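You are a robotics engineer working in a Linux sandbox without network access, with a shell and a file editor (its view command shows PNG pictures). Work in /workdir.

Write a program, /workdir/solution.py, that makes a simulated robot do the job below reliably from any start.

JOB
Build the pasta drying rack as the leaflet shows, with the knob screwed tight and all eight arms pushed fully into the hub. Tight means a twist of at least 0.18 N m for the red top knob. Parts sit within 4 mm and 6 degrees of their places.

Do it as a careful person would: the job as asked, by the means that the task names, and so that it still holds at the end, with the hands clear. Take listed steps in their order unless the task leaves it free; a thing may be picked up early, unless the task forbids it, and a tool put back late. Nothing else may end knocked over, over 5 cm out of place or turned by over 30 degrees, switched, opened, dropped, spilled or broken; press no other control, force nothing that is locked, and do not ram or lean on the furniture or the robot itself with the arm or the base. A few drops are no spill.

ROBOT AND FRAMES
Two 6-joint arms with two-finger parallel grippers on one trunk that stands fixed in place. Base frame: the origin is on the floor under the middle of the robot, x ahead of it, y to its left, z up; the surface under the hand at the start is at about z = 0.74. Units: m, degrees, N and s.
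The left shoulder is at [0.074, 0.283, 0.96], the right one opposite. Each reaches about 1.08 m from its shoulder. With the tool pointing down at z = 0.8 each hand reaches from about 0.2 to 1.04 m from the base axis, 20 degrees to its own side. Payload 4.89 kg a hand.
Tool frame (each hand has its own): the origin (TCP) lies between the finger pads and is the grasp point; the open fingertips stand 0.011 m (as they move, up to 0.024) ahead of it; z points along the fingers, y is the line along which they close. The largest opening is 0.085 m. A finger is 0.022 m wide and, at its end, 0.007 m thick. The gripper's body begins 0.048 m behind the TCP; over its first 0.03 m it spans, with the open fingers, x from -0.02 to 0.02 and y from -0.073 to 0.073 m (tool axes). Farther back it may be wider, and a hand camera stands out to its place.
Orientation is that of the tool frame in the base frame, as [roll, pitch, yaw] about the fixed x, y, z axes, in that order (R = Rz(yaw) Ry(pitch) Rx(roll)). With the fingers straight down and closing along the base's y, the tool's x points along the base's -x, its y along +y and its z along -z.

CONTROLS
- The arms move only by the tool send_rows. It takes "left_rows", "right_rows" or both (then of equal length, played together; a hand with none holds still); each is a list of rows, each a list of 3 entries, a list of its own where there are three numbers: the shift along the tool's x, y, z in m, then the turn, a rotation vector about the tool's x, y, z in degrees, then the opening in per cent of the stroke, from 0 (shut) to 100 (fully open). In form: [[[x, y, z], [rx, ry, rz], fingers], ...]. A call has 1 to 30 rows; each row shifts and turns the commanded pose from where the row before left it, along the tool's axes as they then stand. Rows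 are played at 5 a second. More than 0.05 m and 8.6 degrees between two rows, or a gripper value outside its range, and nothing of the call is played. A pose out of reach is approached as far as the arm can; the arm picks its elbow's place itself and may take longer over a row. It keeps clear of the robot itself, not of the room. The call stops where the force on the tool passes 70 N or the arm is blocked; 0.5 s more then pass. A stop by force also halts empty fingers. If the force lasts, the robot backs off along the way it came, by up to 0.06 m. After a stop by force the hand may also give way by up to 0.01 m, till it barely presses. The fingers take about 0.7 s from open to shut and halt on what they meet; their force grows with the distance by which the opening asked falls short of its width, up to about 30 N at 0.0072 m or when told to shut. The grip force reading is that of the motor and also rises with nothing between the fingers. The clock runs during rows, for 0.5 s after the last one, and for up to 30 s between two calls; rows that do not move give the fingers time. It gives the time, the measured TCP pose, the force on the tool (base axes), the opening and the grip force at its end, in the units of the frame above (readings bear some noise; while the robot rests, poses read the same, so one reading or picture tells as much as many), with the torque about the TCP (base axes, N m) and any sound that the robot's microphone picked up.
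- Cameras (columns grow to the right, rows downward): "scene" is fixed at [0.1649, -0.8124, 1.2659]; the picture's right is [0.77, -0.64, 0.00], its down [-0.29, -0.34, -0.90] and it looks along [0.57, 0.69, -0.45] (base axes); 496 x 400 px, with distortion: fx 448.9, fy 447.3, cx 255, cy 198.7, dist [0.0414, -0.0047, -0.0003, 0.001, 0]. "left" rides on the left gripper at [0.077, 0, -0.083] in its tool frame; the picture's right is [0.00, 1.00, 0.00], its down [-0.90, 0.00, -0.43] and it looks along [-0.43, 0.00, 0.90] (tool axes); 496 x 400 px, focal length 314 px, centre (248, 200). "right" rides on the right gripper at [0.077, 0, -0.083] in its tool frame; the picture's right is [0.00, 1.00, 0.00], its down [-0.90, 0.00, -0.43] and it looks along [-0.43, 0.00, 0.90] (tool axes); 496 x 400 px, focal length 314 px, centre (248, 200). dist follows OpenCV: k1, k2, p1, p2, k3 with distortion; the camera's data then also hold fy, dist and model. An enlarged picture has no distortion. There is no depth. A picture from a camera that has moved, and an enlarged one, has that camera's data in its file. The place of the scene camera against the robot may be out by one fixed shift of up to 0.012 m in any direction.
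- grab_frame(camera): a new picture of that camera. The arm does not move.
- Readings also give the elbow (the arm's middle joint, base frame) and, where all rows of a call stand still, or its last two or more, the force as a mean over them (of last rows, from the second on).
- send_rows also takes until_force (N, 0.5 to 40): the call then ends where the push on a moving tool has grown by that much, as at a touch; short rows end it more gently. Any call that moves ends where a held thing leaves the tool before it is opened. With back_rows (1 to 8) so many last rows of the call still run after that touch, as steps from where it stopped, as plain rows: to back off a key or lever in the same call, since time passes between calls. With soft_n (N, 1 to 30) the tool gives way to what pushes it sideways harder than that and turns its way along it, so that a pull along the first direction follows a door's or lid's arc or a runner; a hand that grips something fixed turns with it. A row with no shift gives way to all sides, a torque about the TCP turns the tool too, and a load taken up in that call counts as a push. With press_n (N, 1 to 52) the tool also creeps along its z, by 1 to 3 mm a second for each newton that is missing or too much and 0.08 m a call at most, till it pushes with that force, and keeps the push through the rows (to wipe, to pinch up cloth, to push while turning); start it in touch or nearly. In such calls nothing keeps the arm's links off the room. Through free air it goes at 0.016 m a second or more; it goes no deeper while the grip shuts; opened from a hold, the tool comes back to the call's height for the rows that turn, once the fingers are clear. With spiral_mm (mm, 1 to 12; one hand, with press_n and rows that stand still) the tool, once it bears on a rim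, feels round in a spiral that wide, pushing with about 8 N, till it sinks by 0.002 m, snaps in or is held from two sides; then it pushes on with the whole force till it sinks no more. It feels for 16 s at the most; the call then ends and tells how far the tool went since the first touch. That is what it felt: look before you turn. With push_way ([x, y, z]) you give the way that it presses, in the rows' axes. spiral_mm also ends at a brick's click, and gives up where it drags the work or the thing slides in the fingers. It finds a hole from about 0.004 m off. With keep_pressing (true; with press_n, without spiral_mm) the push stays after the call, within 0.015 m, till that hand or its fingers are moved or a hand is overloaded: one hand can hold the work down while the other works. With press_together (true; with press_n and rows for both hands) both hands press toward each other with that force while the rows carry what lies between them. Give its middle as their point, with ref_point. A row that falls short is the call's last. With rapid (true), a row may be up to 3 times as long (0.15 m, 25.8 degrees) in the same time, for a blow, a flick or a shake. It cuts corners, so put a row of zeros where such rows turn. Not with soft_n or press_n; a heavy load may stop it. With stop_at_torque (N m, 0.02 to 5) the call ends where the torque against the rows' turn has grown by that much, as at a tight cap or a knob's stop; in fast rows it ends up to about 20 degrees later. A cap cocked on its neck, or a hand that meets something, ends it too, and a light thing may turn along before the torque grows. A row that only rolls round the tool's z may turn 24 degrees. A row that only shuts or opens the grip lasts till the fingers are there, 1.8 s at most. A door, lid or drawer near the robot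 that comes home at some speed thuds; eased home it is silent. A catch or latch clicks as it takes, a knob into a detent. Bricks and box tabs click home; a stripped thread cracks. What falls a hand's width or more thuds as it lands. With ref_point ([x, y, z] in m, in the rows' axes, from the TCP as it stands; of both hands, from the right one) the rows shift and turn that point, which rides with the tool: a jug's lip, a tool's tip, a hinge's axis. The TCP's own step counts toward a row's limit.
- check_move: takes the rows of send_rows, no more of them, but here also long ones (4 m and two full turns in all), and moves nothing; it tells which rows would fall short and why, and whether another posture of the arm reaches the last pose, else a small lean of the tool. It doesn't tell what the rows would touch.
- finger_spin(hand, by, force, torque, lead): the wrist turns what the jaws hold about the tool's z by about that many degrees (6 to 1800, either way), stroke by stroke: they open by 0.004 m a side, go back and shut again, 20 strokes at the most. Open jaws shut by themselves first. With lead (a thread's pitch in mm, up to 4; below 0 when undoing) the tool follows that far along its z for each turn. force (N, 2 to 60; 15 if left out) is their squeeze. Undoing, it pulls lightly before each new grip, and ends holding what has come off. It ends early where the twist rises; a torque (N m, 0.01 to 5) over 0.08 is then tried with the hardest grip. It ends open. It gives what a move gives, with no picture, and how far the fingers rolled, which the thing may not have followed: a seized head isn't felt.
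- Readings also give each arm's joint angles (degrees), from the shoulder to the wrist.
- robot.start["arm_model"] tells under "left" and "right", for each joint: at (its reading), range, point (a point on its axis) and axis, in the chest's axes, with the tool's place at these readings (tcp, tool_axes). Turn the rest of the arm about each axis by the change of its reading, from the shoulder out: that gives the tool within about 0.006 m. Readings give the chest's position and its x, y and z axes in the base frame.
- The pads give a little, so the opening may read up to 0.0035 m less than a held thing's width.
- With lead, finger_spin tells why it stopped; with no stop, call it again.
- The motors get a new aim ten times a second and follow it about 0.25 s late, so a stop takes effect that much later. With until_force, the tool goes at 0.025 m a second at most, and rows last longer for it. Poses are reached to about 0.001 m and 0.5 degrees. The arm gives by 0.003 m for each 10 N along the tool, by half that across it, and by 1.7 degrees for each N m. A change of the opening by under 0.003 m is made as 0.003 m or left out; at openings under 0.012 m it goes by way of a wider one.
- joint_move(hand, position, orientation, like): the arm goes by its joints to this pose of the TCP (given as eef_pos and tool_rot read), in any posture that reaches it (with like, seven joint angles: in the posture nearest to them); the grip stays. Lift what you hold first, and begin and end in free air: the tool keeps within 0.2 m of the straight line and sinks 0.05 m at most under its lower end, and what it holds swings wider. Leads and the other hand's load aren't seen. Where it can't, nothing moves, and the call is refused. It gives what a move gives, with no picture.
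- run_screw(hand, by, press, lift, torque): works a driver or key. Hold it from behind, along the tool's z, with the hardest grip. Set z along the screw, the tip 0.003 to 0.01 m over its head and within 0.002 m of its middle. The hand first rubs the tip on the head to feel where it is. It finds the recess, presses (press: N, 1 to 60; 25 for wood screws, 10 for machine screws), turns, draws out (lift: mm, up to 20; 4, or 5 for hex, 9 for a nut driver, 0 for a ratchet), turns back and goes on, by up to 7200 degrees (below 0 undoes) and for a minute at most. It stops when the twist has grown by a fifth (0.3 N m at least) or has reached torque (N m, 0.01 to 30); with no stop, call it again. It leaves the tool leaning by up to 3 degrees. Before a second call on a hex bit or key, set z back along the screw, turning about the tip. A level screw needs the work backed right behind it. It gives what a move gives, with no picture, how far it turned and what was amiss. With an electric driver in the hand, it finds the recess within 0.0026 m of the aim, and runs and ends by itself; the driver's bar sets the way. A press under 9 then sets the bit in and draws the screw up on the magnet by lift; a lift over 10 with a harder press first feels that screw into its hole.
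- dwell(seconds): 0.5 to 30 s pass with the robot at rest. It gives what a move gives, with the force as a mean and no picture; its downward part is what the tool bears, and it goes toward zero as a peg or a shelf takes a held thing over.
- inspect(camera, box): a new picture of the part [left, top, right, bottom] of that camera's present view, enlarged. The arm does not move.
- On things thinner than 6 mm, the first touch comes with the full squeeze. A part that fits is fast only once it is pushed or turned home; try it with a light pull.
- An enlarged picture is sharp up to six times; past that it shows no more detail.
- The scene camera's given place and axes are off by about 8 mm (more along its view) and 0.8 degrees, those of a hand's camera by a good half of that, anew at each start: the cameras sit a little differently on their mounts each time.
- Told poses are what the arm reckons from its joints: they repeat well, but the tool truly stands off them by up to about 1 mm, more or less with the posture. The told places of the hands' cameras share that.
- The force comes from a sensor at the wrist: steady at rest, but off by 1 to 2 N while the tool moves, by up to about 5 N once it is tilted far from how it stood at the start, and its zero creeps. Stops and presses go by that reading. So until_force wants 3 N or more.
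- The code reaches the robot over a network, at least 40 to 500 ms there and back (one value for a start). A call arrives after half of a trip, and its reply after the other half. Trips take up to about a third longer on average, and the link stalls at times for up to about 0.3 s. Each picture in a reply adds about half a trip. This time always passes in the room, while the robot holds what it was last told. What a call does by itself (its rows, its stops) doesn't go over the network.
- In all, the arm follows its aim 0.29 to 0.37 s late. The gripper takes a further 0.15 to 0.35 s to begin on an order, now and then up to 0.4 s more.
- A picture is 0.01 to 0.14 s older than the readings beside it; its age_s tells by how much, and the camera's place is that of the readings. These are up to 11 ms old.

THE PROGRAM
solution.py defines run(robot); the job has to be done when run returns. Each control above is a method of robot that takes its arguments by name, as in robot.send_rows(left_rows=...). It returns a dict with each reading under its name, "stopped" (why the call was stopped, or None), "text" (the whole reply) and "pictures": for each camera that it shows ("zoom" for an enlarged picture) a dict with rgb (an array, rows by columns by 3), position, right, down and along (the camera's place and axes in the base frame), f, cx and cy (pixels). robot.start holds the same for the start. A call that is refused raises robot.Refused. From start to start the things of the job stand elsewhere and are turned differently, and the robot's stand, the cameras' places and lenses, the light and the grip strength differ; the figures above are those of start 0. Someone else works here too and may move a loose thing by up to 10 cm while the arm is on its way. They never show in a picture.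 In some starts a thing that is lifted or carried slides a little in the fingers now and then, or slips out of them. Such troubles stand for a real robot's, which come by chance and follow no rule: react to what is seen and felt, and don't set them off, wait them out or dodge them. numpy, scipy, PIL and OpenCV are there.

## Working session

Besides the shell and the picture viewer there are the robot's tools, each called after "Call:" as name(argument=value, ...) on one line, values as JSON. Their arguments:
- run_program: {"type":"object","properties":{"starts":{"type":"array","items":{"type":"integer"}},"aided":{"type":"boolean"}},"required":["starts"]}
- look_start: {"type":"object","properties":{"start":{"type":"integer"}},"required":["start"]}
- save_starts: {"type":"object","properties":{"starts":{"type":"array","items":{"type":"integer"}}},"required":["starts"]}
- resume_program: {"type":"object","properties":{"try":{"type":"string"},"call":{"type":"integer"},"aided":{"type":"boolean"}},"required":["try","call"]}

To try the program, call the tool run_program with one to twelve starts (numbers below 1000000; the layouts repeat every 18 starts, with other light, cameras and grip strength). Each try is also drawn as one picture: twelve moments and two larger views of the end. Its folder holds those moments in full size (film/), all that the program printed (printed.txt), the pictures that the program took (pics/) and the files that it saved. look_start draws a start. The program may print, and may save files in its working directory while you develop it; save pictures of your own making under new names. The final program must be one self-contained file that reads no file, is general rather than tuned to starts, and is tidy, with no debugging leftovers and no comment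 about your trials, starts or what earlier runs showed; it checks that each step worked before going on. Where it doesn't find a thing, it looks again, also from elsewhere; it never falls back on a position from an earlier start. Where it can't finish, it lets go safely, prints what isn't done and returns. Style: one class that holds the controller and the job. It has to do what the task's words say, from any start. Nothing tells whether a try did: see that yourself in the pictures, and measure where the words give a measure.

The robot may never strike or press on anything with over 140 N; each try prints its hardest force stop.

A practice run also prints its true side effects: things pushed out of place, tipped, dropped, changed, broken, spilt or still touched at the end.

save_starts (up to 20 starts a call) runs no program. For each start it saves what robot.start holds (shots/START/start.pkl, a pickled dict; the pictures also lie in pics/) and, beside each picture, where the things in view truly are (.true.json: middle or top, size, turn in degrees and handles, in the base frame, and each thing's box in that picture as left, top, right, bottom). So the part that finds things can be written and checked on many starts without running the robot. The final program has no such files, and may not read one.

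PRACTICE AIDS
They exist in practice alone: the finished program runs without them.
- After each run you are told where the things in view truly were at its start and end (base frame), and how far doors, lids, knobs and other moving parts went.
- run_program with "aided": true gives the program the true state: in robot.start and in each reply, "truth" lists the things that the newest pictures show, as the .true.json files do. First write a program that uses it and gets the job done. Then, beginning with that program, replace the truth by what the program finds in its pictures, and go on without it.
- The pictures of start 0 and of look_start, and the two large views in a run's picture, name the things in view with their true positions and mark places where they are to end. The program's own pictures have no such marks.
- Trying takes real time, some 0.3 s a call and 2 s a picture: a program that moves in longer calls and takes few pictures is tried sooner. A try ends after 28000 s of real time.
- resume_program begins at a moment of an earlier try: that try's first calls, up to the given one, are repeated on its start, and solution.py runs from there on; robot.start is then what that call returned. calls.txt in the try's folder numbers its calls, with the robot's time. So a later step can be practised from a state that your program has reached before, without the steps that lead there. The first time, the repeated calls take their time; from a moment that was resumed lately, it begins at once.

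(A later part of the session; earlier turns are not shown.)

```bash
cd /workdir && cat src/c_robot.py src/d_vision.py
```

```text
# ---------------------------------------------------------------- the robot's arms

STROKE = 0.085
CAMERA_TILT = 25.45
MOUNT = shift(0.077, 0, -0.0825) @ turn(Y, -CAMERA_TILT) @ turn(Z, 90)
SHOULDER = np.array([0.06, -0.42, 0.96])
UPPER_ARM, FOREARM, ELBOW_OFFSET, WRIST_OFFSET, WRIST_LINK, HAND_LINK = 0.425, 0.392, 0.007, 0.127, 0.1, 0.242
JOINT_LOW = np.array([-100, -60, 22, -62, 22, -172])
JOINT_HIGH = np.array([100, 100, 155, 268, 158, 172])
MIRROR = {"right": np.eye(4), "left": np.diag([1.0, -1, 1, 1])}
OTHER = {"right": "left", "left": "right"}


def linkage(joints):
    """The right arm's tool pose, and its links as (from, to, radius), at these joint angles."""
    pan, lift, elbow, pitch, swing, roll = np.radians(joints)
    ahead = np.array([np.cos(pan), np.sin(pan), 0])
    side = np.array([-ahead[1], ahead[0], 0])
    bend = SHOULDER + ELBOW_OFFSET * side + UPPER_ARM * (np.sin(lift) * ahead + np.cos(lift) * Z)
    first = bend + FOREARM * (np.sin(lift + elbow) * ahead + np.cos(lift + elbow) * Z)
    second = first + WRIST_OFFSET * side
    slope = lift + elbow - pitch
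    link = np.cos(slope) * ahead - np.sin(slope) * Z
    third = second + WRIST_LINK * link
    z = np.cos(swing) * side - np.sin(swing) * (np.cos(slope) * Z + np.sin(slope) * ahead)
    x = -np.cos(roll) * link - np.sin(roll) * np.cross(z, link)
    links = [(bend - 0.01 * side, bend + 0.13 * side, 0.065), (bend, first, 0.05), (first - 0.02 * side, second, 0.05),
             (second - 0.02 * link, third + 0.01 * link, 0.048), (third - 0.02 * z, third + 0.09 * z, 0.045)]
    return pose(third + HAND_LINK * z, np.c_[x, np.cross(z, x), z]), links


def tool_at(hand, joints):
    return MIRROR[hand] @ linkage(joints)[0] @ MIRROR[hand]


def links_at(hand, joints):
    return [(apply(MIRROR[hand], a), apply(MIRROR[hand], b), radius) for a, b, radius in linkage(joints)[1]]


def joints_for(hand, tool, margin=0.0):
    """The joint angles for a tool pose, or None where it is out of comfortable reach."""
    tool = MIRROR[hand] @ tool @ MIRROR[hand]
    x, z = tool[:3, 0], tool[:3, 2]
    third = tool[:3, 3] - HAND_LINK * z - SHOULDER
    reach = np.hypot(third[0], third[1])
    if reach < 0.2:
        return None
    pan = np.arctan2(third[1], third[0]) - np.arcsin((ELBOW_OFFSET + WRIST_OFFSET) / reach)
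    ahead = np.array([np.cos(pan), np.sin(pan), 0])
    swing = np.arccos(np.clip(z[1] * ahead[0] - z[0] * ahead[1], -1, 1))
    slope = np.arctan2(-z @ ahead, -z[2])
    link = np.cos(slope) * ahead - np.sin(slope) * Z
    first = third - WRIST_LINK * link
    out, up = first @ ahead, first[2]
    bent = (out ** 2 + up ** 2 - UPPER_ARM ** 2 - FOREARM ** 2) / (2 * UPPER_ARM * FOREARM)
    if abs(bent) > 1:
        return None
    elbow = np.arccos(bent)
    lift = np.arctan2(out, up) - np.arctan2(FOREARM * np.sin(elbow), UPPER_ARM + FOREARM * bent)
    roll = np.arctan2(-x @ np.cross(z, link), -x @ link)
    joints = np.degrees([pan, lift, elbow, lift + elbow - slope, swing, roll])
    joints[3] = (joints[3] + 76) % 360 - 76
    return joints if (joints > JOINT_LOW + margin).all() and (joints < JOINT_HIGH - margin).all() else None


def fingertip(opening):
    """How far the fingertips stand ahead of the TCP."""
    return np.sqrt(0.0573 ** 2 - (opening / 2 - 0.0055) ** 2) - 0.0327


def hand_boxes(opening):
    """The hand as (low, high) boxes in the tool frame, for its half with y > 0."""
    pad, tip = opening / 2, fingertip(opening)
    return np.array([[(-0.011, pad, tip - 0.014), (0.011, pad + 0.008, tip)],
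                     [(-0.011, pad, tip - 0.040), (0.011, pad + 0.014, tip - 0.014)],
                     [(-0.018, max(pad - 0.004, 0), -0.05), (0.018, pad + 0.026, tip - 0.040)],
                     [(-0.020, 0, -0.11), (0.020, 0.072, -0.048)],
                     [(-0.056, 0, -0.16), (0.040, 0.040, -0.083)],
                     [(0.030, 0, -0.12), (0.102, 0.016, -0.079)]])


def hand_shape(opening):
    """What of the hand can hide something from a camera."""
    return Record(solids=[solid(cuboid((low[0] - 1, 500 * opening, low[2] - 1), high + 1) * (1, side, 1), "hand")
                          for low, high in 1000 * hand_boxes(opening)[:3] for side in (1, -1)])


def hand_heights(tool, opening):
    """The lowest point of each of the hand's boxes."""
    boxes, up = hand_boxes(opening), tool[2, :3]
    return tool[2, 3] + (boxes[..., ::2] * up[::2]).min(1).sum(1) - boxes[:, 1, 1] * abs(up[1])


def hand_gaps(tool, opening, points):
    """The distance of each point from the hand."""
    local = apply(inverse(tool), points)
    local[:, 1] = abs(local[:, 1])
    boxes = hand_boxes(opening)[:, :, None]
    beyond = np.maximum(boxes[:, 0] - local, local - boxes[:, 1])
    return (length(np.maximum(beyond, 0)) + np.minimum(beyond.max(2), 0)).min(0)


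def link_balls(hand, joints):
    """The forearm and wrist as centres and radii of balls."""
    balls = [(centre, radius) for a, b, radius in links_at(hand, joints)
             for centre in np.linspace(a, b, int(length(b - a) / 0.035) + 2)]
    return np.array([b[0] for b in balls]), np.array([b[1] for b in balls])


def straight(start, end, step=0.045, degrees=8.0):
    """Poses along a straight line, without the first one."""
    spin = rotation_vector(start, end)
    count = int(max(length(end[:3, 3] - start[:3, 3]) / step, length(spin) / degrees)) + 1
    return [shift((end[:3, 3] - start[:3, 3]) * share) @ start @ turn(spin, share)
            for share in np.arange(1, count + 1) / count]


def by_joints(hand, start, end):
    """Poses along an even turn of all joints, without the first one."""
    count = int(abs(end - start).max() / 8) + 1
    while True:
        poses = [tool_at(hand, joints) for joints in np.linspace(start, end, count + 1)]
        worst = max(max(length(b[:3, 3] - a[:3, 3]) / 0.046, length(rotation_vector(a, b)) / 8.2)
                    for a, b in zip(poses, poses[1:]))
        if worst <= 1:
            return poses[1:]
        count = int(count * worst) + 1


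def arm_points(hand, tool, opening):
    """Points on the surface of a hand and its arm."""
    boxes = [np.stack(np.meshgrid(*[np.linspace(a, b, int((b - a) / 0.008) + 2) for a, b in box.T]), -1).reshape(-1, 3)
             for box in hand_boxes(opening)]
    points = [apply(tool, np.vstack(boxes) * (1, side, 1)) for side in (1, -1)]
    joints = joints_for(hand, tool, -15)
    if joints is not None:
        ways = np.array([unit(way) for way in product((-1, 0, 1), repeat=3)])
        points += [centre + radius * ways for centre, radius in zip(*link_balls(hand, joints))]
    return np.vstack(points)


def looking_at(target, distance, yaw=0.0, tilt=0.0):
    """The tool pose whose camera has the target a little above the middle of its picture."""
    camera = tool_down((0, 0, 0), yaw, tilt) @ MOUNT
    return tool_down(target - apply(camera, distance * unit([0, -0.15, 1])), yaw, tilt)


# ---------------------------------------------------------------- measuring in pictures

TABLE_COLOUR = np.array([72.0, 95.0, 80.0])


def colour_gain(rgb):
    """Factors that take out a camera's brightness and colour cast, judged by the green table."""
    smooth = cv2.GaussianBlur(rgb, (0, 0), 2).astype(np.float32).reshape(-1, 3)
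    red, green, blue = smooth.T
    greenness = (2 * green - 1.5 * red - 0.5 * blue) / (smooth.sum(1) + 30)
    return TABLE_COLOUR / np.median(smooth[greenness > 0.6 * np.percentile(greenness, 90)], axis=0)


def colour_signals(rgb):
    red, green, blue = np.moveaxis(rgb, -1, 0)
    return {"red": red - 1.5 * green + 0.5 * blue, "wood": np.minimum(red - blue, 2 * (green - blue))}


def told_pose(picture):
    axes = np.c_[picture["right"], picture["down"], picture["along"]]
    return pose(picture["position"], Rotation.from_matrix(axes).as_matrix())


def make_view(picture, gain, mount, mount_error, opening):
    """A hand camera's picture, ready for measuring."""
    told = told_pose(picture)
    tool = told @ inverse(mount)
    rgb = cv2.GaussianBlur((picture["rgb"] * gain).astype(np.float32), (0, 0), 0.7)
    return Record(rgb=rgb, signals=colour_signals(rgb), at=told @ mount_error, tool=tool,
                  focus=picture["f"], centre=np.array([picture["cx"], picture["cy"]]),
                  size=np.array(rgb.shape[1::-1]), cover=[Record(shape=hand_shape(opening), at=tool)])


def project(view, points):
    local = (points - view.at[:3, 3]) @ view.at[:3, :3]
    return local[..., :2] / np.maximum(local[..., 2:], 0.01) * view.focus + view.centre


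def sample(image, pixels):
    pixels = (pixels - 0.5).astype(np.float32)
    return cv2.remap(image, pixels[..., 0], pixels[..., 1], cv2.INTER_LINEAR, borderMode=cv2.BORDER_REPLICATE)


def in_picture(view, pixels, border=3):
    return ((pixels > border) & (pixels < view.size - border)).all(-1)


def hidden(eye, points, things):
    """Which points one of the things hides from the eye."""
    covered = np.zeros(len(points), bool)
    for thing in things:
        back = inverse(thing.at)
        start = apply(back, eye)
        rays = apply(back, points) - start
        span = length(rays)
        rays = rays / span[:, None]
        for each in thing.shape.solids:
            along = rays @ (each.middle - start)
            near = ~covered & (along ** 2 > length(each.middle - start) ** 2 - each.radius ** 2)
            if near.any():
                rate = rays[near] @ each.planes[:, :3].T + 1e-12
                crossing = -(each.planes[:, :3] @ start + each.planes[:, 3] + 0.0003) / rate
                enters = np.where(rate < 0, crossing, 0).max(1)
                leaves = np.where(rate > 0, crossing, 9).min(1)
                covered[near] = (enters < leaves) & (enters < span[near] - 0.002)
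    return covered


def outline(thing, view, cover, step=3.0):
    """The visible edges of a thing: points in its frame, their outward normals in the picture, and colours."""
    eye = apply(inverse(thing.at), view.at[:3, 3])
    hulls = []
    for each in thing.shape.solids:
        pixels = project(view, apply(thing.at, each.corners))
        if (pixels.max(0) > 0).all() and (pixels.min(0) < view.size).all():
            order = cv2.convexHull(pixels.astype(np.float32), returnPoints=False)[:, 0]
            hulls.append((each.corners[order], pixels[order], each.colour, 1))
    rims = [(rim, project(view, apply(thing.at, rim)), colour, -1) for rim, out, colour in thing.shape.rims
            if angle(out, eye - rim.mean(0)) < 72]
    points, normals, red = [np.zeros((0, 3))], [np.zeros((0, 2))], [np.zeros(0, bool)]
    for corners, pixels, colour, outward in hulls + rims:
        if colour == "steel":
            continue
        sides = np.roll(pixels, -1, 0) - pixels
        spans = length(sides) + 1e-9
        ends = np.r_[0, np.cumsum(spans)]
        marks = np.arange(step / 2, ends[-1], step)
        side = np.searchsorted(ends, marks) - 1
        share = ((marks - ends[side]) / spans[side])[:, None]
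        found = corners[side] + (np.roll(corners, -1, 0) - corners)[side] * share
        winding = np.sign((pixels[:, 0] * sides[:, 1] - pixels[:, 1] * sides[:, 0]).sum())
        normal = outward * winding * sides[side, ::-1] * (1, -1) / spans[side, None]
        beside = project(view, apply(thing.at, found)) + 1.5 * normal
        keep = in_picture(view, beside, 4)
        for _, other, other_colour, _ in hulls if outward > 0 else ():
            if other is not pixels and other_colour == colour:
                edges, offsets = np.roll(other, -1, 0) - other, beside[:, None] - other
                keep &= (edges[:, 0] * offsets[..., 1] < edges[:, 1] * offsets[..., 0]).any(1)
        points.append(found[keep])
        normals.append(normal[keep])
        red.append(np.full(keep.sum(), colour == "red"))
    points, normals, red = map(np.concatenate, (points, normals, red))
    seen = ~hidden(view.at[:3, 3], apply(thing.at, points), [thing, *cover, *view.cover])
    return points[seen], normals[seen], red[seen]


def find_edges(view, pixels, normals, red, reach):
    """How far along each normal the part's colour ends, and whether it does so clearly."""
    steps = np.arange(-int(reach) - 4, int(reach) + 5)
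    lines = pixels[:, None] + normals[:, None] * steps[:, None]
    signal = np.where(red[:, None], sample(view.signals["red"], lines), sample(view.signals["wood"], lines))
    fall, steps = signal[:, :-2] - signal[:, 2:], steps[1:-1]
    best = (fall * np.exp(-0.5 * (steps / (reach + 1)) ** 2))[:, 2:-2].argmax(1) + 2
    around = np.take_along_axis(fall, best[:, None] + np.arange(-2, 3), 1)
    weights = np.maximum(around - 0.3 * around[:, 2:3], 0) + 1e-9
    inside = np.take_along_axis(signal, best[:, None] - 1, 1)[:, 0]
    return steps[best] + weights @ np.arange(-2, 3) / weights.sum(1), (around[:, 2] > 5) & (inside > 8)


def freedom(pivot, millimetres, degrees):
    """How far a thing may be off its assumed pose, along and about the axes of a pivot."""
    return pivot, np.r_[np.broadcast_to(millimetres, 3) / 1000, np.radians(np.broadcast_to(degrees, 3))]


def edge_marks(thing, view, cover, reach):
    """The points of a thing's outline that have an edge within reach, and the pixels of those edges."""
    points, normals, red = outline(thing, view, cover)
    if not len(points):
        return None
    pixels = project(view, apply(thing.at, points))
    scale = view.focus / length(apply(thing.at, points.mean(0)) - view.at[:3, 3])
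    offsets, clear = find_edges(view, pixels, normals, red, max(reach * scale, 1.5))
    return Record(thing=thing, view=view, points=points[clear], normals=normals[clear], red=red[clear],
                  edges=(pixels + normals * offsets[:, None])[clear], counts=np.bincount(red, minlength=2),
                  loose=max(0.4 * reach * scale, 0.6), near=max(0.0006 * scale, 1.0))


def misses(marks):
    """How many pixels each outline point lies beyond its edge."""
    return ((project(marks.view, apply(marks.thing.at, marks.points)) - marks.edges) * marks.normals).sum(1)


def miss_rates(marks, pivot):
    """How the misses change with the six motions of the thing about its pivot, and those of the camera."""
    places = apply(marks.thing.at, marks.points)
    local = apply(inverse(marks.view.at), places)
    slope = np.c_[marks.normals, -(marks.normals * local[:, :2]).sum(1) / local[:, 2]] * marks.view.focus / local[:, 2:]
    turned_slope = slope @ marks.view.at[:3, :3].T @ pivot[:3, :3]
    return np.c_[turned_slope, np.cross(apply(inverse(pivot), places), turned_slope), -slope, -np.cross(local, slope)]


def rate(thing, own_marks):
    """Sets `seen`, the number of visible outline points, and `match`, the share of them that lie on an edge.

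    Each colour of the thing counts alike, so that an arm whose ball is elsewhere does not match.
    """
    counts = sum((marks.counts for marks in own_marks), np.zeros(2))
    hits = sum((np.bincount(marks.red[abs(misses(marks)) < marks.near], minlength=2) for marks in own_marks), 0)
    colours = [each.colour for each in thing.shape.solids] + [colour for _, _, colour in thing.shape.rims]
    thing.seen, thing.match = int(counts.sum()), (hits / np.maximum(counts, 6))[np.isin(("wood", "red"), colours)].mean()


def fit(movable, views, reaches, cover=(), adrift=(), drift=(2, 0.1)):
    """Moves things, given as (thing, freedom), until their outlines lie on the edges in the views.

    Each group of views that is adrift moves too, by about the drift (mm, degrees); these moves are returned.
    """
    things = [thing for thing, _ in movable]
    spreads = np.concatenate([spread for _, (_, spread) in movable] + [freedom(None, *drift)[1]] * len(adrift))
    guesses = [thing.at for thing in things]
    drifting = {id(view): (len(things) + number, view, view.at)
                for number, group in enumerate(adrift) for view in group}
    change, slots = np.zeros(len(spreads)), np.arange(len(spreads)).reshape(-1, 6)
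    for reach in reaches:
        found = [[marks for view in views
                  if (marks := edge_marks(thing, view, [*without(things, thing), *cover], reach))] for thing in things]
        for _ in range(4):
            stiffness, pull = np.diag(spreads ** -2), -change / spreads ** 2
            for own, own_marks, (_, (pivot, _)) in zip(slots, found, movable):
                for marks in own_marks:
                    columns = np.r_[own, slots[drifting[id(marks.view)][0]]] if id(marks.view) in drifting else own
                    rates, miss = miss_rates(marks, pivot)[:, :len(columns)], misses(marks)
                    weighted = rates.T / (1 + (miss / marks.loose) ** 2) ** 2 / (2 * marks.loose) ** 2
                    stiffness[np.ix_(columns, columns)] += weighted @ rates
                    pull[columns] -= weighted @ miss
            change += np.linalg.solve(stiffness, pull)
            for own, guess, (thing, (pivot, _)) in zip(slots, guesses, movable):
                thing.at = pivot @ twist(change[own]) @ inverse(pivot) @ guess
            for number, view, told in drifting.values():
                view.at = told @ twist(change[slots[number]])
    for thing, own_marks in zip(things, found):
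        rate(thing, own_marks)
    return [twist(change[own]) for own in slots[len(things):]]


def locate(movable, views, cover=(), adrift=()):
    """Fits things that should be near their assumed poses; where they match badly, also from farther off."""
    things = [thing for thing, _ in movable]
    guesses, results = [(each, each.at) for each in (*things, *adrift)], []
    for reaches in ((0.005, 0.003), (0.016, 0.011, 0.007, 0.005, 0.003)):
        for each, at in guesses:
            each.at = at
        fit(movable, views, (*reaches, 0.0015, 0.0008, 0.0004), cover, [[view] for view in adrift])
        results.append([dict(vars(thing)) for thing in things])
        if all(thing.match > 0.75 for thing in things):
            break
    for thing, best in zip(things, max(results, key=lambda result: sum(each["match"] for each in result))):
        vars(thing).update(best)


def locate_along(thing, slack, views, cover, farthest):
    """Fits a thing that may also have slid along its axis, by up to so much."""
    readings = []
    for slid in np.arange(0, farthest, 0.007):
        readings.append(part(thing.kind, thing.at @ shift(slid * Z)))
        locate([(readings[-1], slack)], views, cover)
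        if readings[-1].match > 0.8:
            break
    vars(thing).update(vars(max(readings, key=lambda each: each.match)))
```

```bash
cd /workdir && cat src/e_search.py src/e_take.py
```

```text
# ---------------------------------------------------------------- finding things on the table

CELL = 0.003
GRID = np.stack(np.meshgrid(np.arange(0.25, 1.3, CELL), np.arange(-0.95, 0.85, CELL), indexing="ij"), -1)
LEAFLET_WIDTH, LEAFLET_DEPTH, LEAFLET_HEIGHT = 0.42, 0.193, 0.265
KIT = {"lower foot": 1, "upper foot": 1, "post": 1, "hub": 1, "collar": 1, "knob": 1, "arm": 8}
FEET = ("lower foot", "upper foot")
UPRIGHT, LYING = pose(), turn(Y, 90)

# The ways that each kind can rest, with the headings to try; larger kinds come first.
RESTS = {
    "tray": [(UPRIGHT, range(0, 180, 5))],
    "post": [(LYING, range(0, 360, 5))],
    "lower foot": [(UPRIGHT, range(0, 180, 5))],
    "upper foot": [(UPRIGHT, range(0, 180, 5))],
    "hub": [(UPRIGHT, range(0, 45, 15)), (LYING, range(0, 180, 15))],
    "block": [(UPRIGHT, range(0, 90, 15))],
    "knob": [(UPRIGHT, [0]), (LYING, range(0, 360, 30)), (turn(Y, 180), [0])],
    "arm": [(turn(Y, 88.7), range(0, 360, 5))],
    "collar": [(UPRIGHT, [0]), (LYING, range(0, 180, 15))],
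}


def resting(kind, rest):
    """The pose of a part that rests on the plane z = 0, with its middle over the origin."""
    centred = rest @ shift(-SHAPES[kind].middle)
    return shift(-apply(centred, SHAPES[kind].skin)[:, 2].min() * Z) @ centred


@cache
def stencils(kind, way, yaw):
    """For each colour of a resting part, a filter that is positive on it and negative around it."""
    at = turn(Z, yaw) @ resting(kind, RESTS[kind][way][0])
    half = int(length(apply(at, SHAPES[kind].skin)[:, :2]).max() / CELL) + 5
    areas = {}
    for each in SHAPES[kind].solids:
        area = areas.setdefault(each.colour, np.zeros((8 * half + 4,) * 2, np.uint8))
        corners = (apply(at, each.corners)[:, 1::-1] / CELL + half) * 4 + 2
        cv2.fillConvexPoly(area, cv2.convexHull(corners.astype(np.int32)), 1)
    areas = {colour: area.reshape(2 * half + 1, 4, -1, 4).mean((1, 3)) for colour, area in areas.items()}
    beside = ndimage.distance_transform_edt(sum(areas.values()) < 0.3) > 1
    rings = {colour: beside & (ndimage.distance_transform_edt(area < 0.3) < 3.5) for colour, area in areas.items()}
    return {colour: (area / area.sum() - 0.8 * rings[colour] / rings[colour].sum()).astype(np.float32)
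            for colour, area in areas.items() if colour != "steel"}


def from_above(view, height):
    """The picture laid onto the grid at a height; black where the camera does not see that place."""
    rgb = view.rgb.copy()
    for each in view.cover[0].shape.solids:
        cv2.fillConvexPoly(rgb, cv2.convexHull(project(view, apply(view.tool, each.corners)).astype(np.int32)), 0)
    pixels = project(view, np.dstack([GRID, np.full(GRID.shape[:2], height)]))
    return sample(rgb, pixels) * in_picture(view, pixels, 1)[..., None]


def largest_patch(mask):
    labels, count = ndimage.label(mask)
    return labels == 1 + np.bincount(labels.ravel(), minlength=2)[1:].argmax()


def find_table(views, height):
    """The table top: its height, and for each grid cell how far that lies inside its edge."""
    green = np.zeros(GRID.shape[:2], bool)
    for view in views:
        r, g, b = np.moveaxis(from_above(view, height), -1, 0)
        green |= (g > 1.17 * r) & (g > 1.1 * b) & (g > 45)
    patch = cv2.morphologyEx(ndimage.binary_closing(green).astype(np.uint8), cv2.MORPH_OPEN, np.ones((19, 19)))
    top = np.zeros(patch.shape, np.uint8)
    cv2.fillConvexPoly(top, cv2.convexHull(np.argwhere(patch)[:, ::-1].astype(np.int32)), 1)
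    inside = (ndimage.distance_transform_edt(top) - ndimage.distance_transform_edt(1 - top)) * CELL
    return Record(height=height, inside=inside)


def cells(points):
    index = np.rint((np.asarray(points)[..., :2] - GRID[0, 0]) / CELL).astype(int)
    return tuple(np.moveaxis(np.clip(index, 0, np.array(GRID.shape[:2]) - 1), -1, 0))


def find_leaflet(views, table):
    """The leaflet, which stands like a tent, from its lower front edge; None where there is none."""
    white = np.zeros(GRID.shape[:2], bool)
    for view in views:
        r, g, b = np.moveaxis(from_above(view, table.height), -1, 0)
        white |= (r > 110) & (b > 0.85 * r) & (g < 1.13 * r)
    white = ndimage.binary_opening(white & (table.inside > 0.02), iterations=2)
    patch = largest_patch(ndimage.binary_closing(white, iterations=4))
    columns = np.flatnonzero(patch.any(0))
    if len(columns) * CELL < LEAFLET_WIDTH / 2:
        return None
    front = GRID[patch.argmax(0)[columns], columns]
    yaws = np.arange(-40, 40, 0.5)
    depths = front @ np.array([np.cos(np.radians(yaws)), np.sin(np.radians(yaws))])
    edge = np.percentile(depths, 10, axis=0)
    best = (abs(depths - edge) < 0.006).sum(0).argmax()
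    ends = front[depths[:, best] < edge[best] + 0.04][[0, -1]]
    sideways = apply(turn(Z, -yaws[best]), [*ends.mean(0), 0])[1]
    tent = np.array([(x, y, z) for x, z in ((0, 0), (LEAFLET_DEPTH / 2, LEAFLET_HEIGHT), (LEAFLET_DEPTH, 0))
                     for y in (-LEAFLET_WIDTH / 2, LEAFLET_WIDTH / 2)])
    return Record(kind="leaflet", shape=shape([(tent, "paper")], spacing=0.008),
                  at=turn(Z, yaws[best]) @ shift(edge[best], sideways, table.height))


def candidates(kind, maps, table):
    """Resting poses at which the colour maps look like this kind, the best first."""
    found = []
    for (corner, colours), (way, (rest, yaws)) in product(maps, enumerate(RESTS[kind])):
        scores = np.array([np.min([cv2.filter2D(colours[colour], -1, stencil, borderType=cv2.BORDER_CONSTANT)
                                   for colour, stencil in stencils(kind, way, yaw).items()], axis=0) for yaw in yaws])
        best = scores.max(0)
        for row, column in np.argwhere((best > 0.2) & (best == ndimage.maximum_filter(best, 7))):
            at = shift(*GRID[corner[0] + row, corner[1] + column], table.height)
            found.append((best[row, column],
                          at @ turn(Z, yaws[scores[:, row, column].argmax()]) @ resting(kind, rest)))
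    return sorted(found, key=lambda each: -each[0])


def lying_freedom(thing, millimetres=6, degrees=5, least_rise=0):
    """The freedom of a loose thing, which may also lean on another one if it is long."""
    axis = thing.at[:3, 2] if thing.kind in ("arm", "post") else thing.at[:3, 0]
    rise, roll, lean = {"arm": (8, 0.01, 6), "post": (5, 20, 3)}.get(thing.kind, (1.5, 0.5, 0.5))
    return freedom(shift(middle(thing)) @ turn(Z, heading(axis)),
                   (millimetres, millimetres, max(rise, least_rise)), (roll, lean, degrees))


def footprint(things):
    covered = np.zeros(GRID.shape[:2], bool)
    for thing in things:
        covered[cells(skin(thing))] = True
    return cv2.dilate(covered.astype(np.uint8), np.ones((2, 2))) > 0


def overlap(thing, others):
    """The share of a thing that lies on or under others, seen from above; small things may lie in the tray."""
    ignored = ("leaflet", "tray") if thing.kind in ("arm", "knob", "hub") else ("leaflet",)
    return footprint([other for other in others if other.kind not in ignored])[cells(skin(thing))].mean()


def best_reading(guess, views, cover, least_rise=0):
    """Fits a loose thing, trying also the poses and kinds that look almost the same."""
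    readings = [part(guess.kind, guess.at)]
    fit([(readings[0], lying_freedom(guess, least_rise=least_rise))], views, (0.008, 0.005, 0.003, 0.0015), cover)
    if readings[0].match < 0.3:
        return readings[0]
    rolls = {"hub": (0, 45), "post": (0, 22.5, 45, 67.5)}.get(guess.kind, [0])
    readings = [part(kind, readings[0].at @ turn(Z, roll))
                for kind, roll in product(FEET if guess.kind in FEET else [guess.kind], rolls)]
    if guess.kind == "knob":
        place = shift(*middle(readings[0])[:2], skin(readings[0])[:, 2].min())
        readings = [part("knob", place @ turn(Z, yaw) @ resting("knob", rest))
                    for rest, yaws in RESTS["knob"] for yaw in yaws]
    for each in readings:
        fit([(each, lying_freedom(each, least_rise=least_rise))], views, (0.005, 0.002, 0.001, 0.0005), cover)
    best = max(readings, key=lambda each: each.match + 0.05 * (each.at[2, 2] > 0.7))
    best.rivals = [round(float(each.match), 2) for each in readings]
    best.notch_up = readings[0].match - readings[-1].match
    return best


def colour_maps(views, table, known=()):
    """For each view, how red and how wooden the table looks in front of the leaflet."""
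    free = table.inside > -0.03
    for thing in known:
        if thing.kind == "leaflet":
            local = apply(inverse(thing.at), np.dstack([GRID, np.zeros(free.shape)]))
            free &= (local[..., 0] < 0.005) | (abs(local[..., 1]) > LEAFLET_WIDTH / 2 + local[..., 0] / 4)
    maps = []
    for view in views:
        rgb = from_above(view, table.height + 0.012) * free[..., None]
        for window in ndimage.find_objects(rgb.any(2).astype(int)):
            signals = colour_signals(rgb[window])
            maps.append(((window[0].start, window[1].start),
                         {"wood": np.clip(signals["wood"] / 70, 0, 1), "red": np.clip(signals["red"] / 45, 0, 1)}))
    return maps


def foot_places(views, table):
    """Poses at which the lower foot of a standing rack could be."""
    for _, at in candidates("lower foot", colour_maps(views, table), table)[:8]:
        yield from (at @ turn(Z, yaw) for yaw in range(0, 360, 90))


def search(views, table, wanted, known=(), least_rise=0):
    """Looks for so many things of each kind, apart from the known ones."""
    maps, found = colour_maps(views, table, known), []
    for kind in RESTS:
        kinds = [each for each in (FEET if kind in FEET else [kind]) for _ in range(wanted.get(each, 0))]
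        if not kinds or kind == FEET[1]:
            continue
        tried, chosen = [], []
        for score, at in candidates(kind, maps, table):
            sure = [other for other in tried if other.match > 0.8]
            if len(tried) >= 10 + 3 * len(kinds) or len(sure) >= len(kinds) and score < 0.5:
                break
            if overlap(part(kind, at), [*known, *found, *sure]) < 0.7:
                tried.append(best_reading(part(kind, at), views, [*known, *found], least_rise))
                tried[-1].score = score
        for thing in sorted(tried, key=lambda each: -each.match - each.score / 2):
            good = thing.match > (0.55 if kind in KIT else 0.35) and thing.seen > 8
            if good and len(chosen) < len(kinds) and overlap(thing, [*known, *found, *chosen]) < 0.7:
                chosen.append(thing)
        if kind in FEET and len(chosen) == len(kinds) == 2:
            for thing, own in zip(sorted(chosen, key=lambda each: -each.notch_up), FEET):
                thing.kind, thing.shape = own, SHAPES[own]
        found += chosen
    return found


# ---------------------------------------------------------------- ways to take a part

LOOK_BACK = 0.11

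# Where a lying round part can be taken: (place along its axis, width, cost).
STATIONS = {
    "post": [(z / 1000, 0.024, abs(z - 85) / 60) for z in (60, 85, 110, 135, 158)],
    "arm": [(z / 1000, 0.010, abs(z - 80) / 40) for z in (35, 50, 65, 73, 80, 90, 100)],
    "hub": [(0.014, 0.058, 0)],
    "collar": [(0.006, 0.034, 0)],
    "knob": [(0.015, 0.032, 0)],
}


def upright(thing):
    return abs(thing.at[2, 2]) > 0.7


def pinches(thing):
    """The places where the fingers can close on a thing: (point, direction, width, cost)."""
    axes = thing.at[:3, :3]
    if thing.kind in FEET:
        return [(apply(thing.at, (x / 1000, 0, 0.014)), axes[:, 1], 0.036, abs(abs(x) - 36) / 40)
                for x in (-75, -55, -36, 36, 55, 75)]
    if upright(thing):
        z, width, _ = (0.198, 0.034, 0) if thing.kind == "post" else STATIONS[thing.kind][0]
        return [(apply(thing.at, z * Z), axes @ turn(Z, yaw)[:3, 0], width, 0)
                for yaw in range(0, 180, 45 if thing.kind == "hub" else 15)]
    return [(apply(thing.at, z * Z), unit(np.cross(Z, axes[:, 2])), width, cost)
            for z, width, cost in STATIONS[thing.kind]]


def grips(thing, table_height, tilts, leans=(0,)):
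    """Tool poses for taking a thing from above: tilted about the line of closing, leaning about a lying axis."""
    deepest = {"arm": 0.008, "post": 0.012, "collar": 0.0035, "knob": 0.009, "hub": 0.005}.get(thing.kind, 0.007)
    found = []
    for (point, closing, width, cost), side, tilt, lean in product(pinches(thing), (1, -1), tilts, leans):
        up = Z
        if not upright(thing):
            closing = apply(turn(thing.at[:3, 2], lean), closing)
            up = np.cross(thing.at[:3, 2], closing)
            up = up * np.sign(up[2])
        elif lean:
            continue
        y = side * unit(closing - (closing @ up) * up)
        depth = min(deepest, point[2] - table_height - 0.001 - abs(y[2]) * (width / 2 + 0.011))
        if depth < 0.0015:
            continue
        corner = np.array([-0.011 * np.clip(tilt / 15, -1, 1), 0, fingertip(width)])
        turned_down = pose(point - depth * up, np.c_[np.cross(y, up), y, up]) @ turn(Y, 180 + tilt)
        spare = (0.011 - abs(corner[0])) * abs(np.sin(np.radians(tilt)))
        found.append(Record(tool=shift(spare * up) @ turned_down @ shift(-corner), width=width, tilt=tilt,
                            lean=lean, point=point, cost=cost + abs(tilt) / 40 + abs(lean) / 4))
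    return found


def fit_for_work(thing, grip):
    """Whether a part can go from this grip straight to its seat."""
    toward_camera = thing.at[:3, 2] @ grip.tool[:3, 0]
    station = apply(inverse(thing.at), grip.point)[2]
    if thing.kind == "arm":
        return toward_camera > 0 and 0.07 < station < 0.095
    if thing.kind == "post" and not upright(thing):
        return toward_camera < 0 and station < 0.12
    return thing.at[2, 2] > 0.7


def laid_down(thing, grip):
    """The pose over the origin in which a held part is put down; one that has toppled gets a quarter turn."""
    at = pose(axes=thing.at[:3, :3])
    if thing.kind in ("hub", "collar", "knob") and at[2, 2] < 0.7:
        at = turn(grip.tool[:3, 1], -90 * np.sign(grip.tilt)) @ at
    axis = at[:3, 2]
    level = unit(axis * (1, 1, 0)) + (0.023 * Z if thing.kind == "arm" else 0)
    return resting(thing.kind, swing(axis, np.sign(axis[2]) * Z if abs(axis[2]) > 0.7 else level) @ at)


def lies_on(upper, lower):
    """Whether one thing lies on another."""
    above, below = skin(upper), skin(lower)
    if above[:, 2].max() < below[:, 2].max() - 0.012 or length(middle(upper) - middle(lower)) > 0.3:
        return False
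    over = cKDTree(below[:, :2]).query(above[:, :2], distance_upper_bound=0.002)[0] < 1
    under = cKDTree(above[:, :2]).query(below[:, :2], distance_upper_bound=0.002)[0] < 1
    return over.sum() > 5 and above[over, 2].mean() > below[under, 2].mean() + 0.004


def room_around(things):
    """For each grid cell, how far it is from the nearest of the things."""
    return ndimage.distance_transform_edt(~footprint(things)) * CELL


def free_spots(thing, flat, room, near):
    """Poses where a part can lie, given its pose over the origin: roomy ones near a point first."""
    places = GRID[::6, ::6][(room[::6, ::6] > 0.02) & (GRID[::6, ::6, 0] < 0.9)]
    found = []
    for yaw in range(-180, 180, 20):
        at = turn(Z, yaw) @ flat
        gaps = room[cells(places[:, None] + apply(at, thing.shape.skin[::25])[:, :2])].min(1)
        costs = 0.08 * length(places - near[:2]) - np.minimum(gaps, 0.04) + abs(yaw) / 40000
        costs[gaps < 0.012] = np.inf
        while np.isfinite(costs).any():
            best = costs.argmin()
            found.append((costs[best], shift(*places[best], near[2]) @ at))
            costs[length(places - places[best]) < 0.06] = np.inf
    return [at for _, at in sorted(found, key=lambda each: each[0])]
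```

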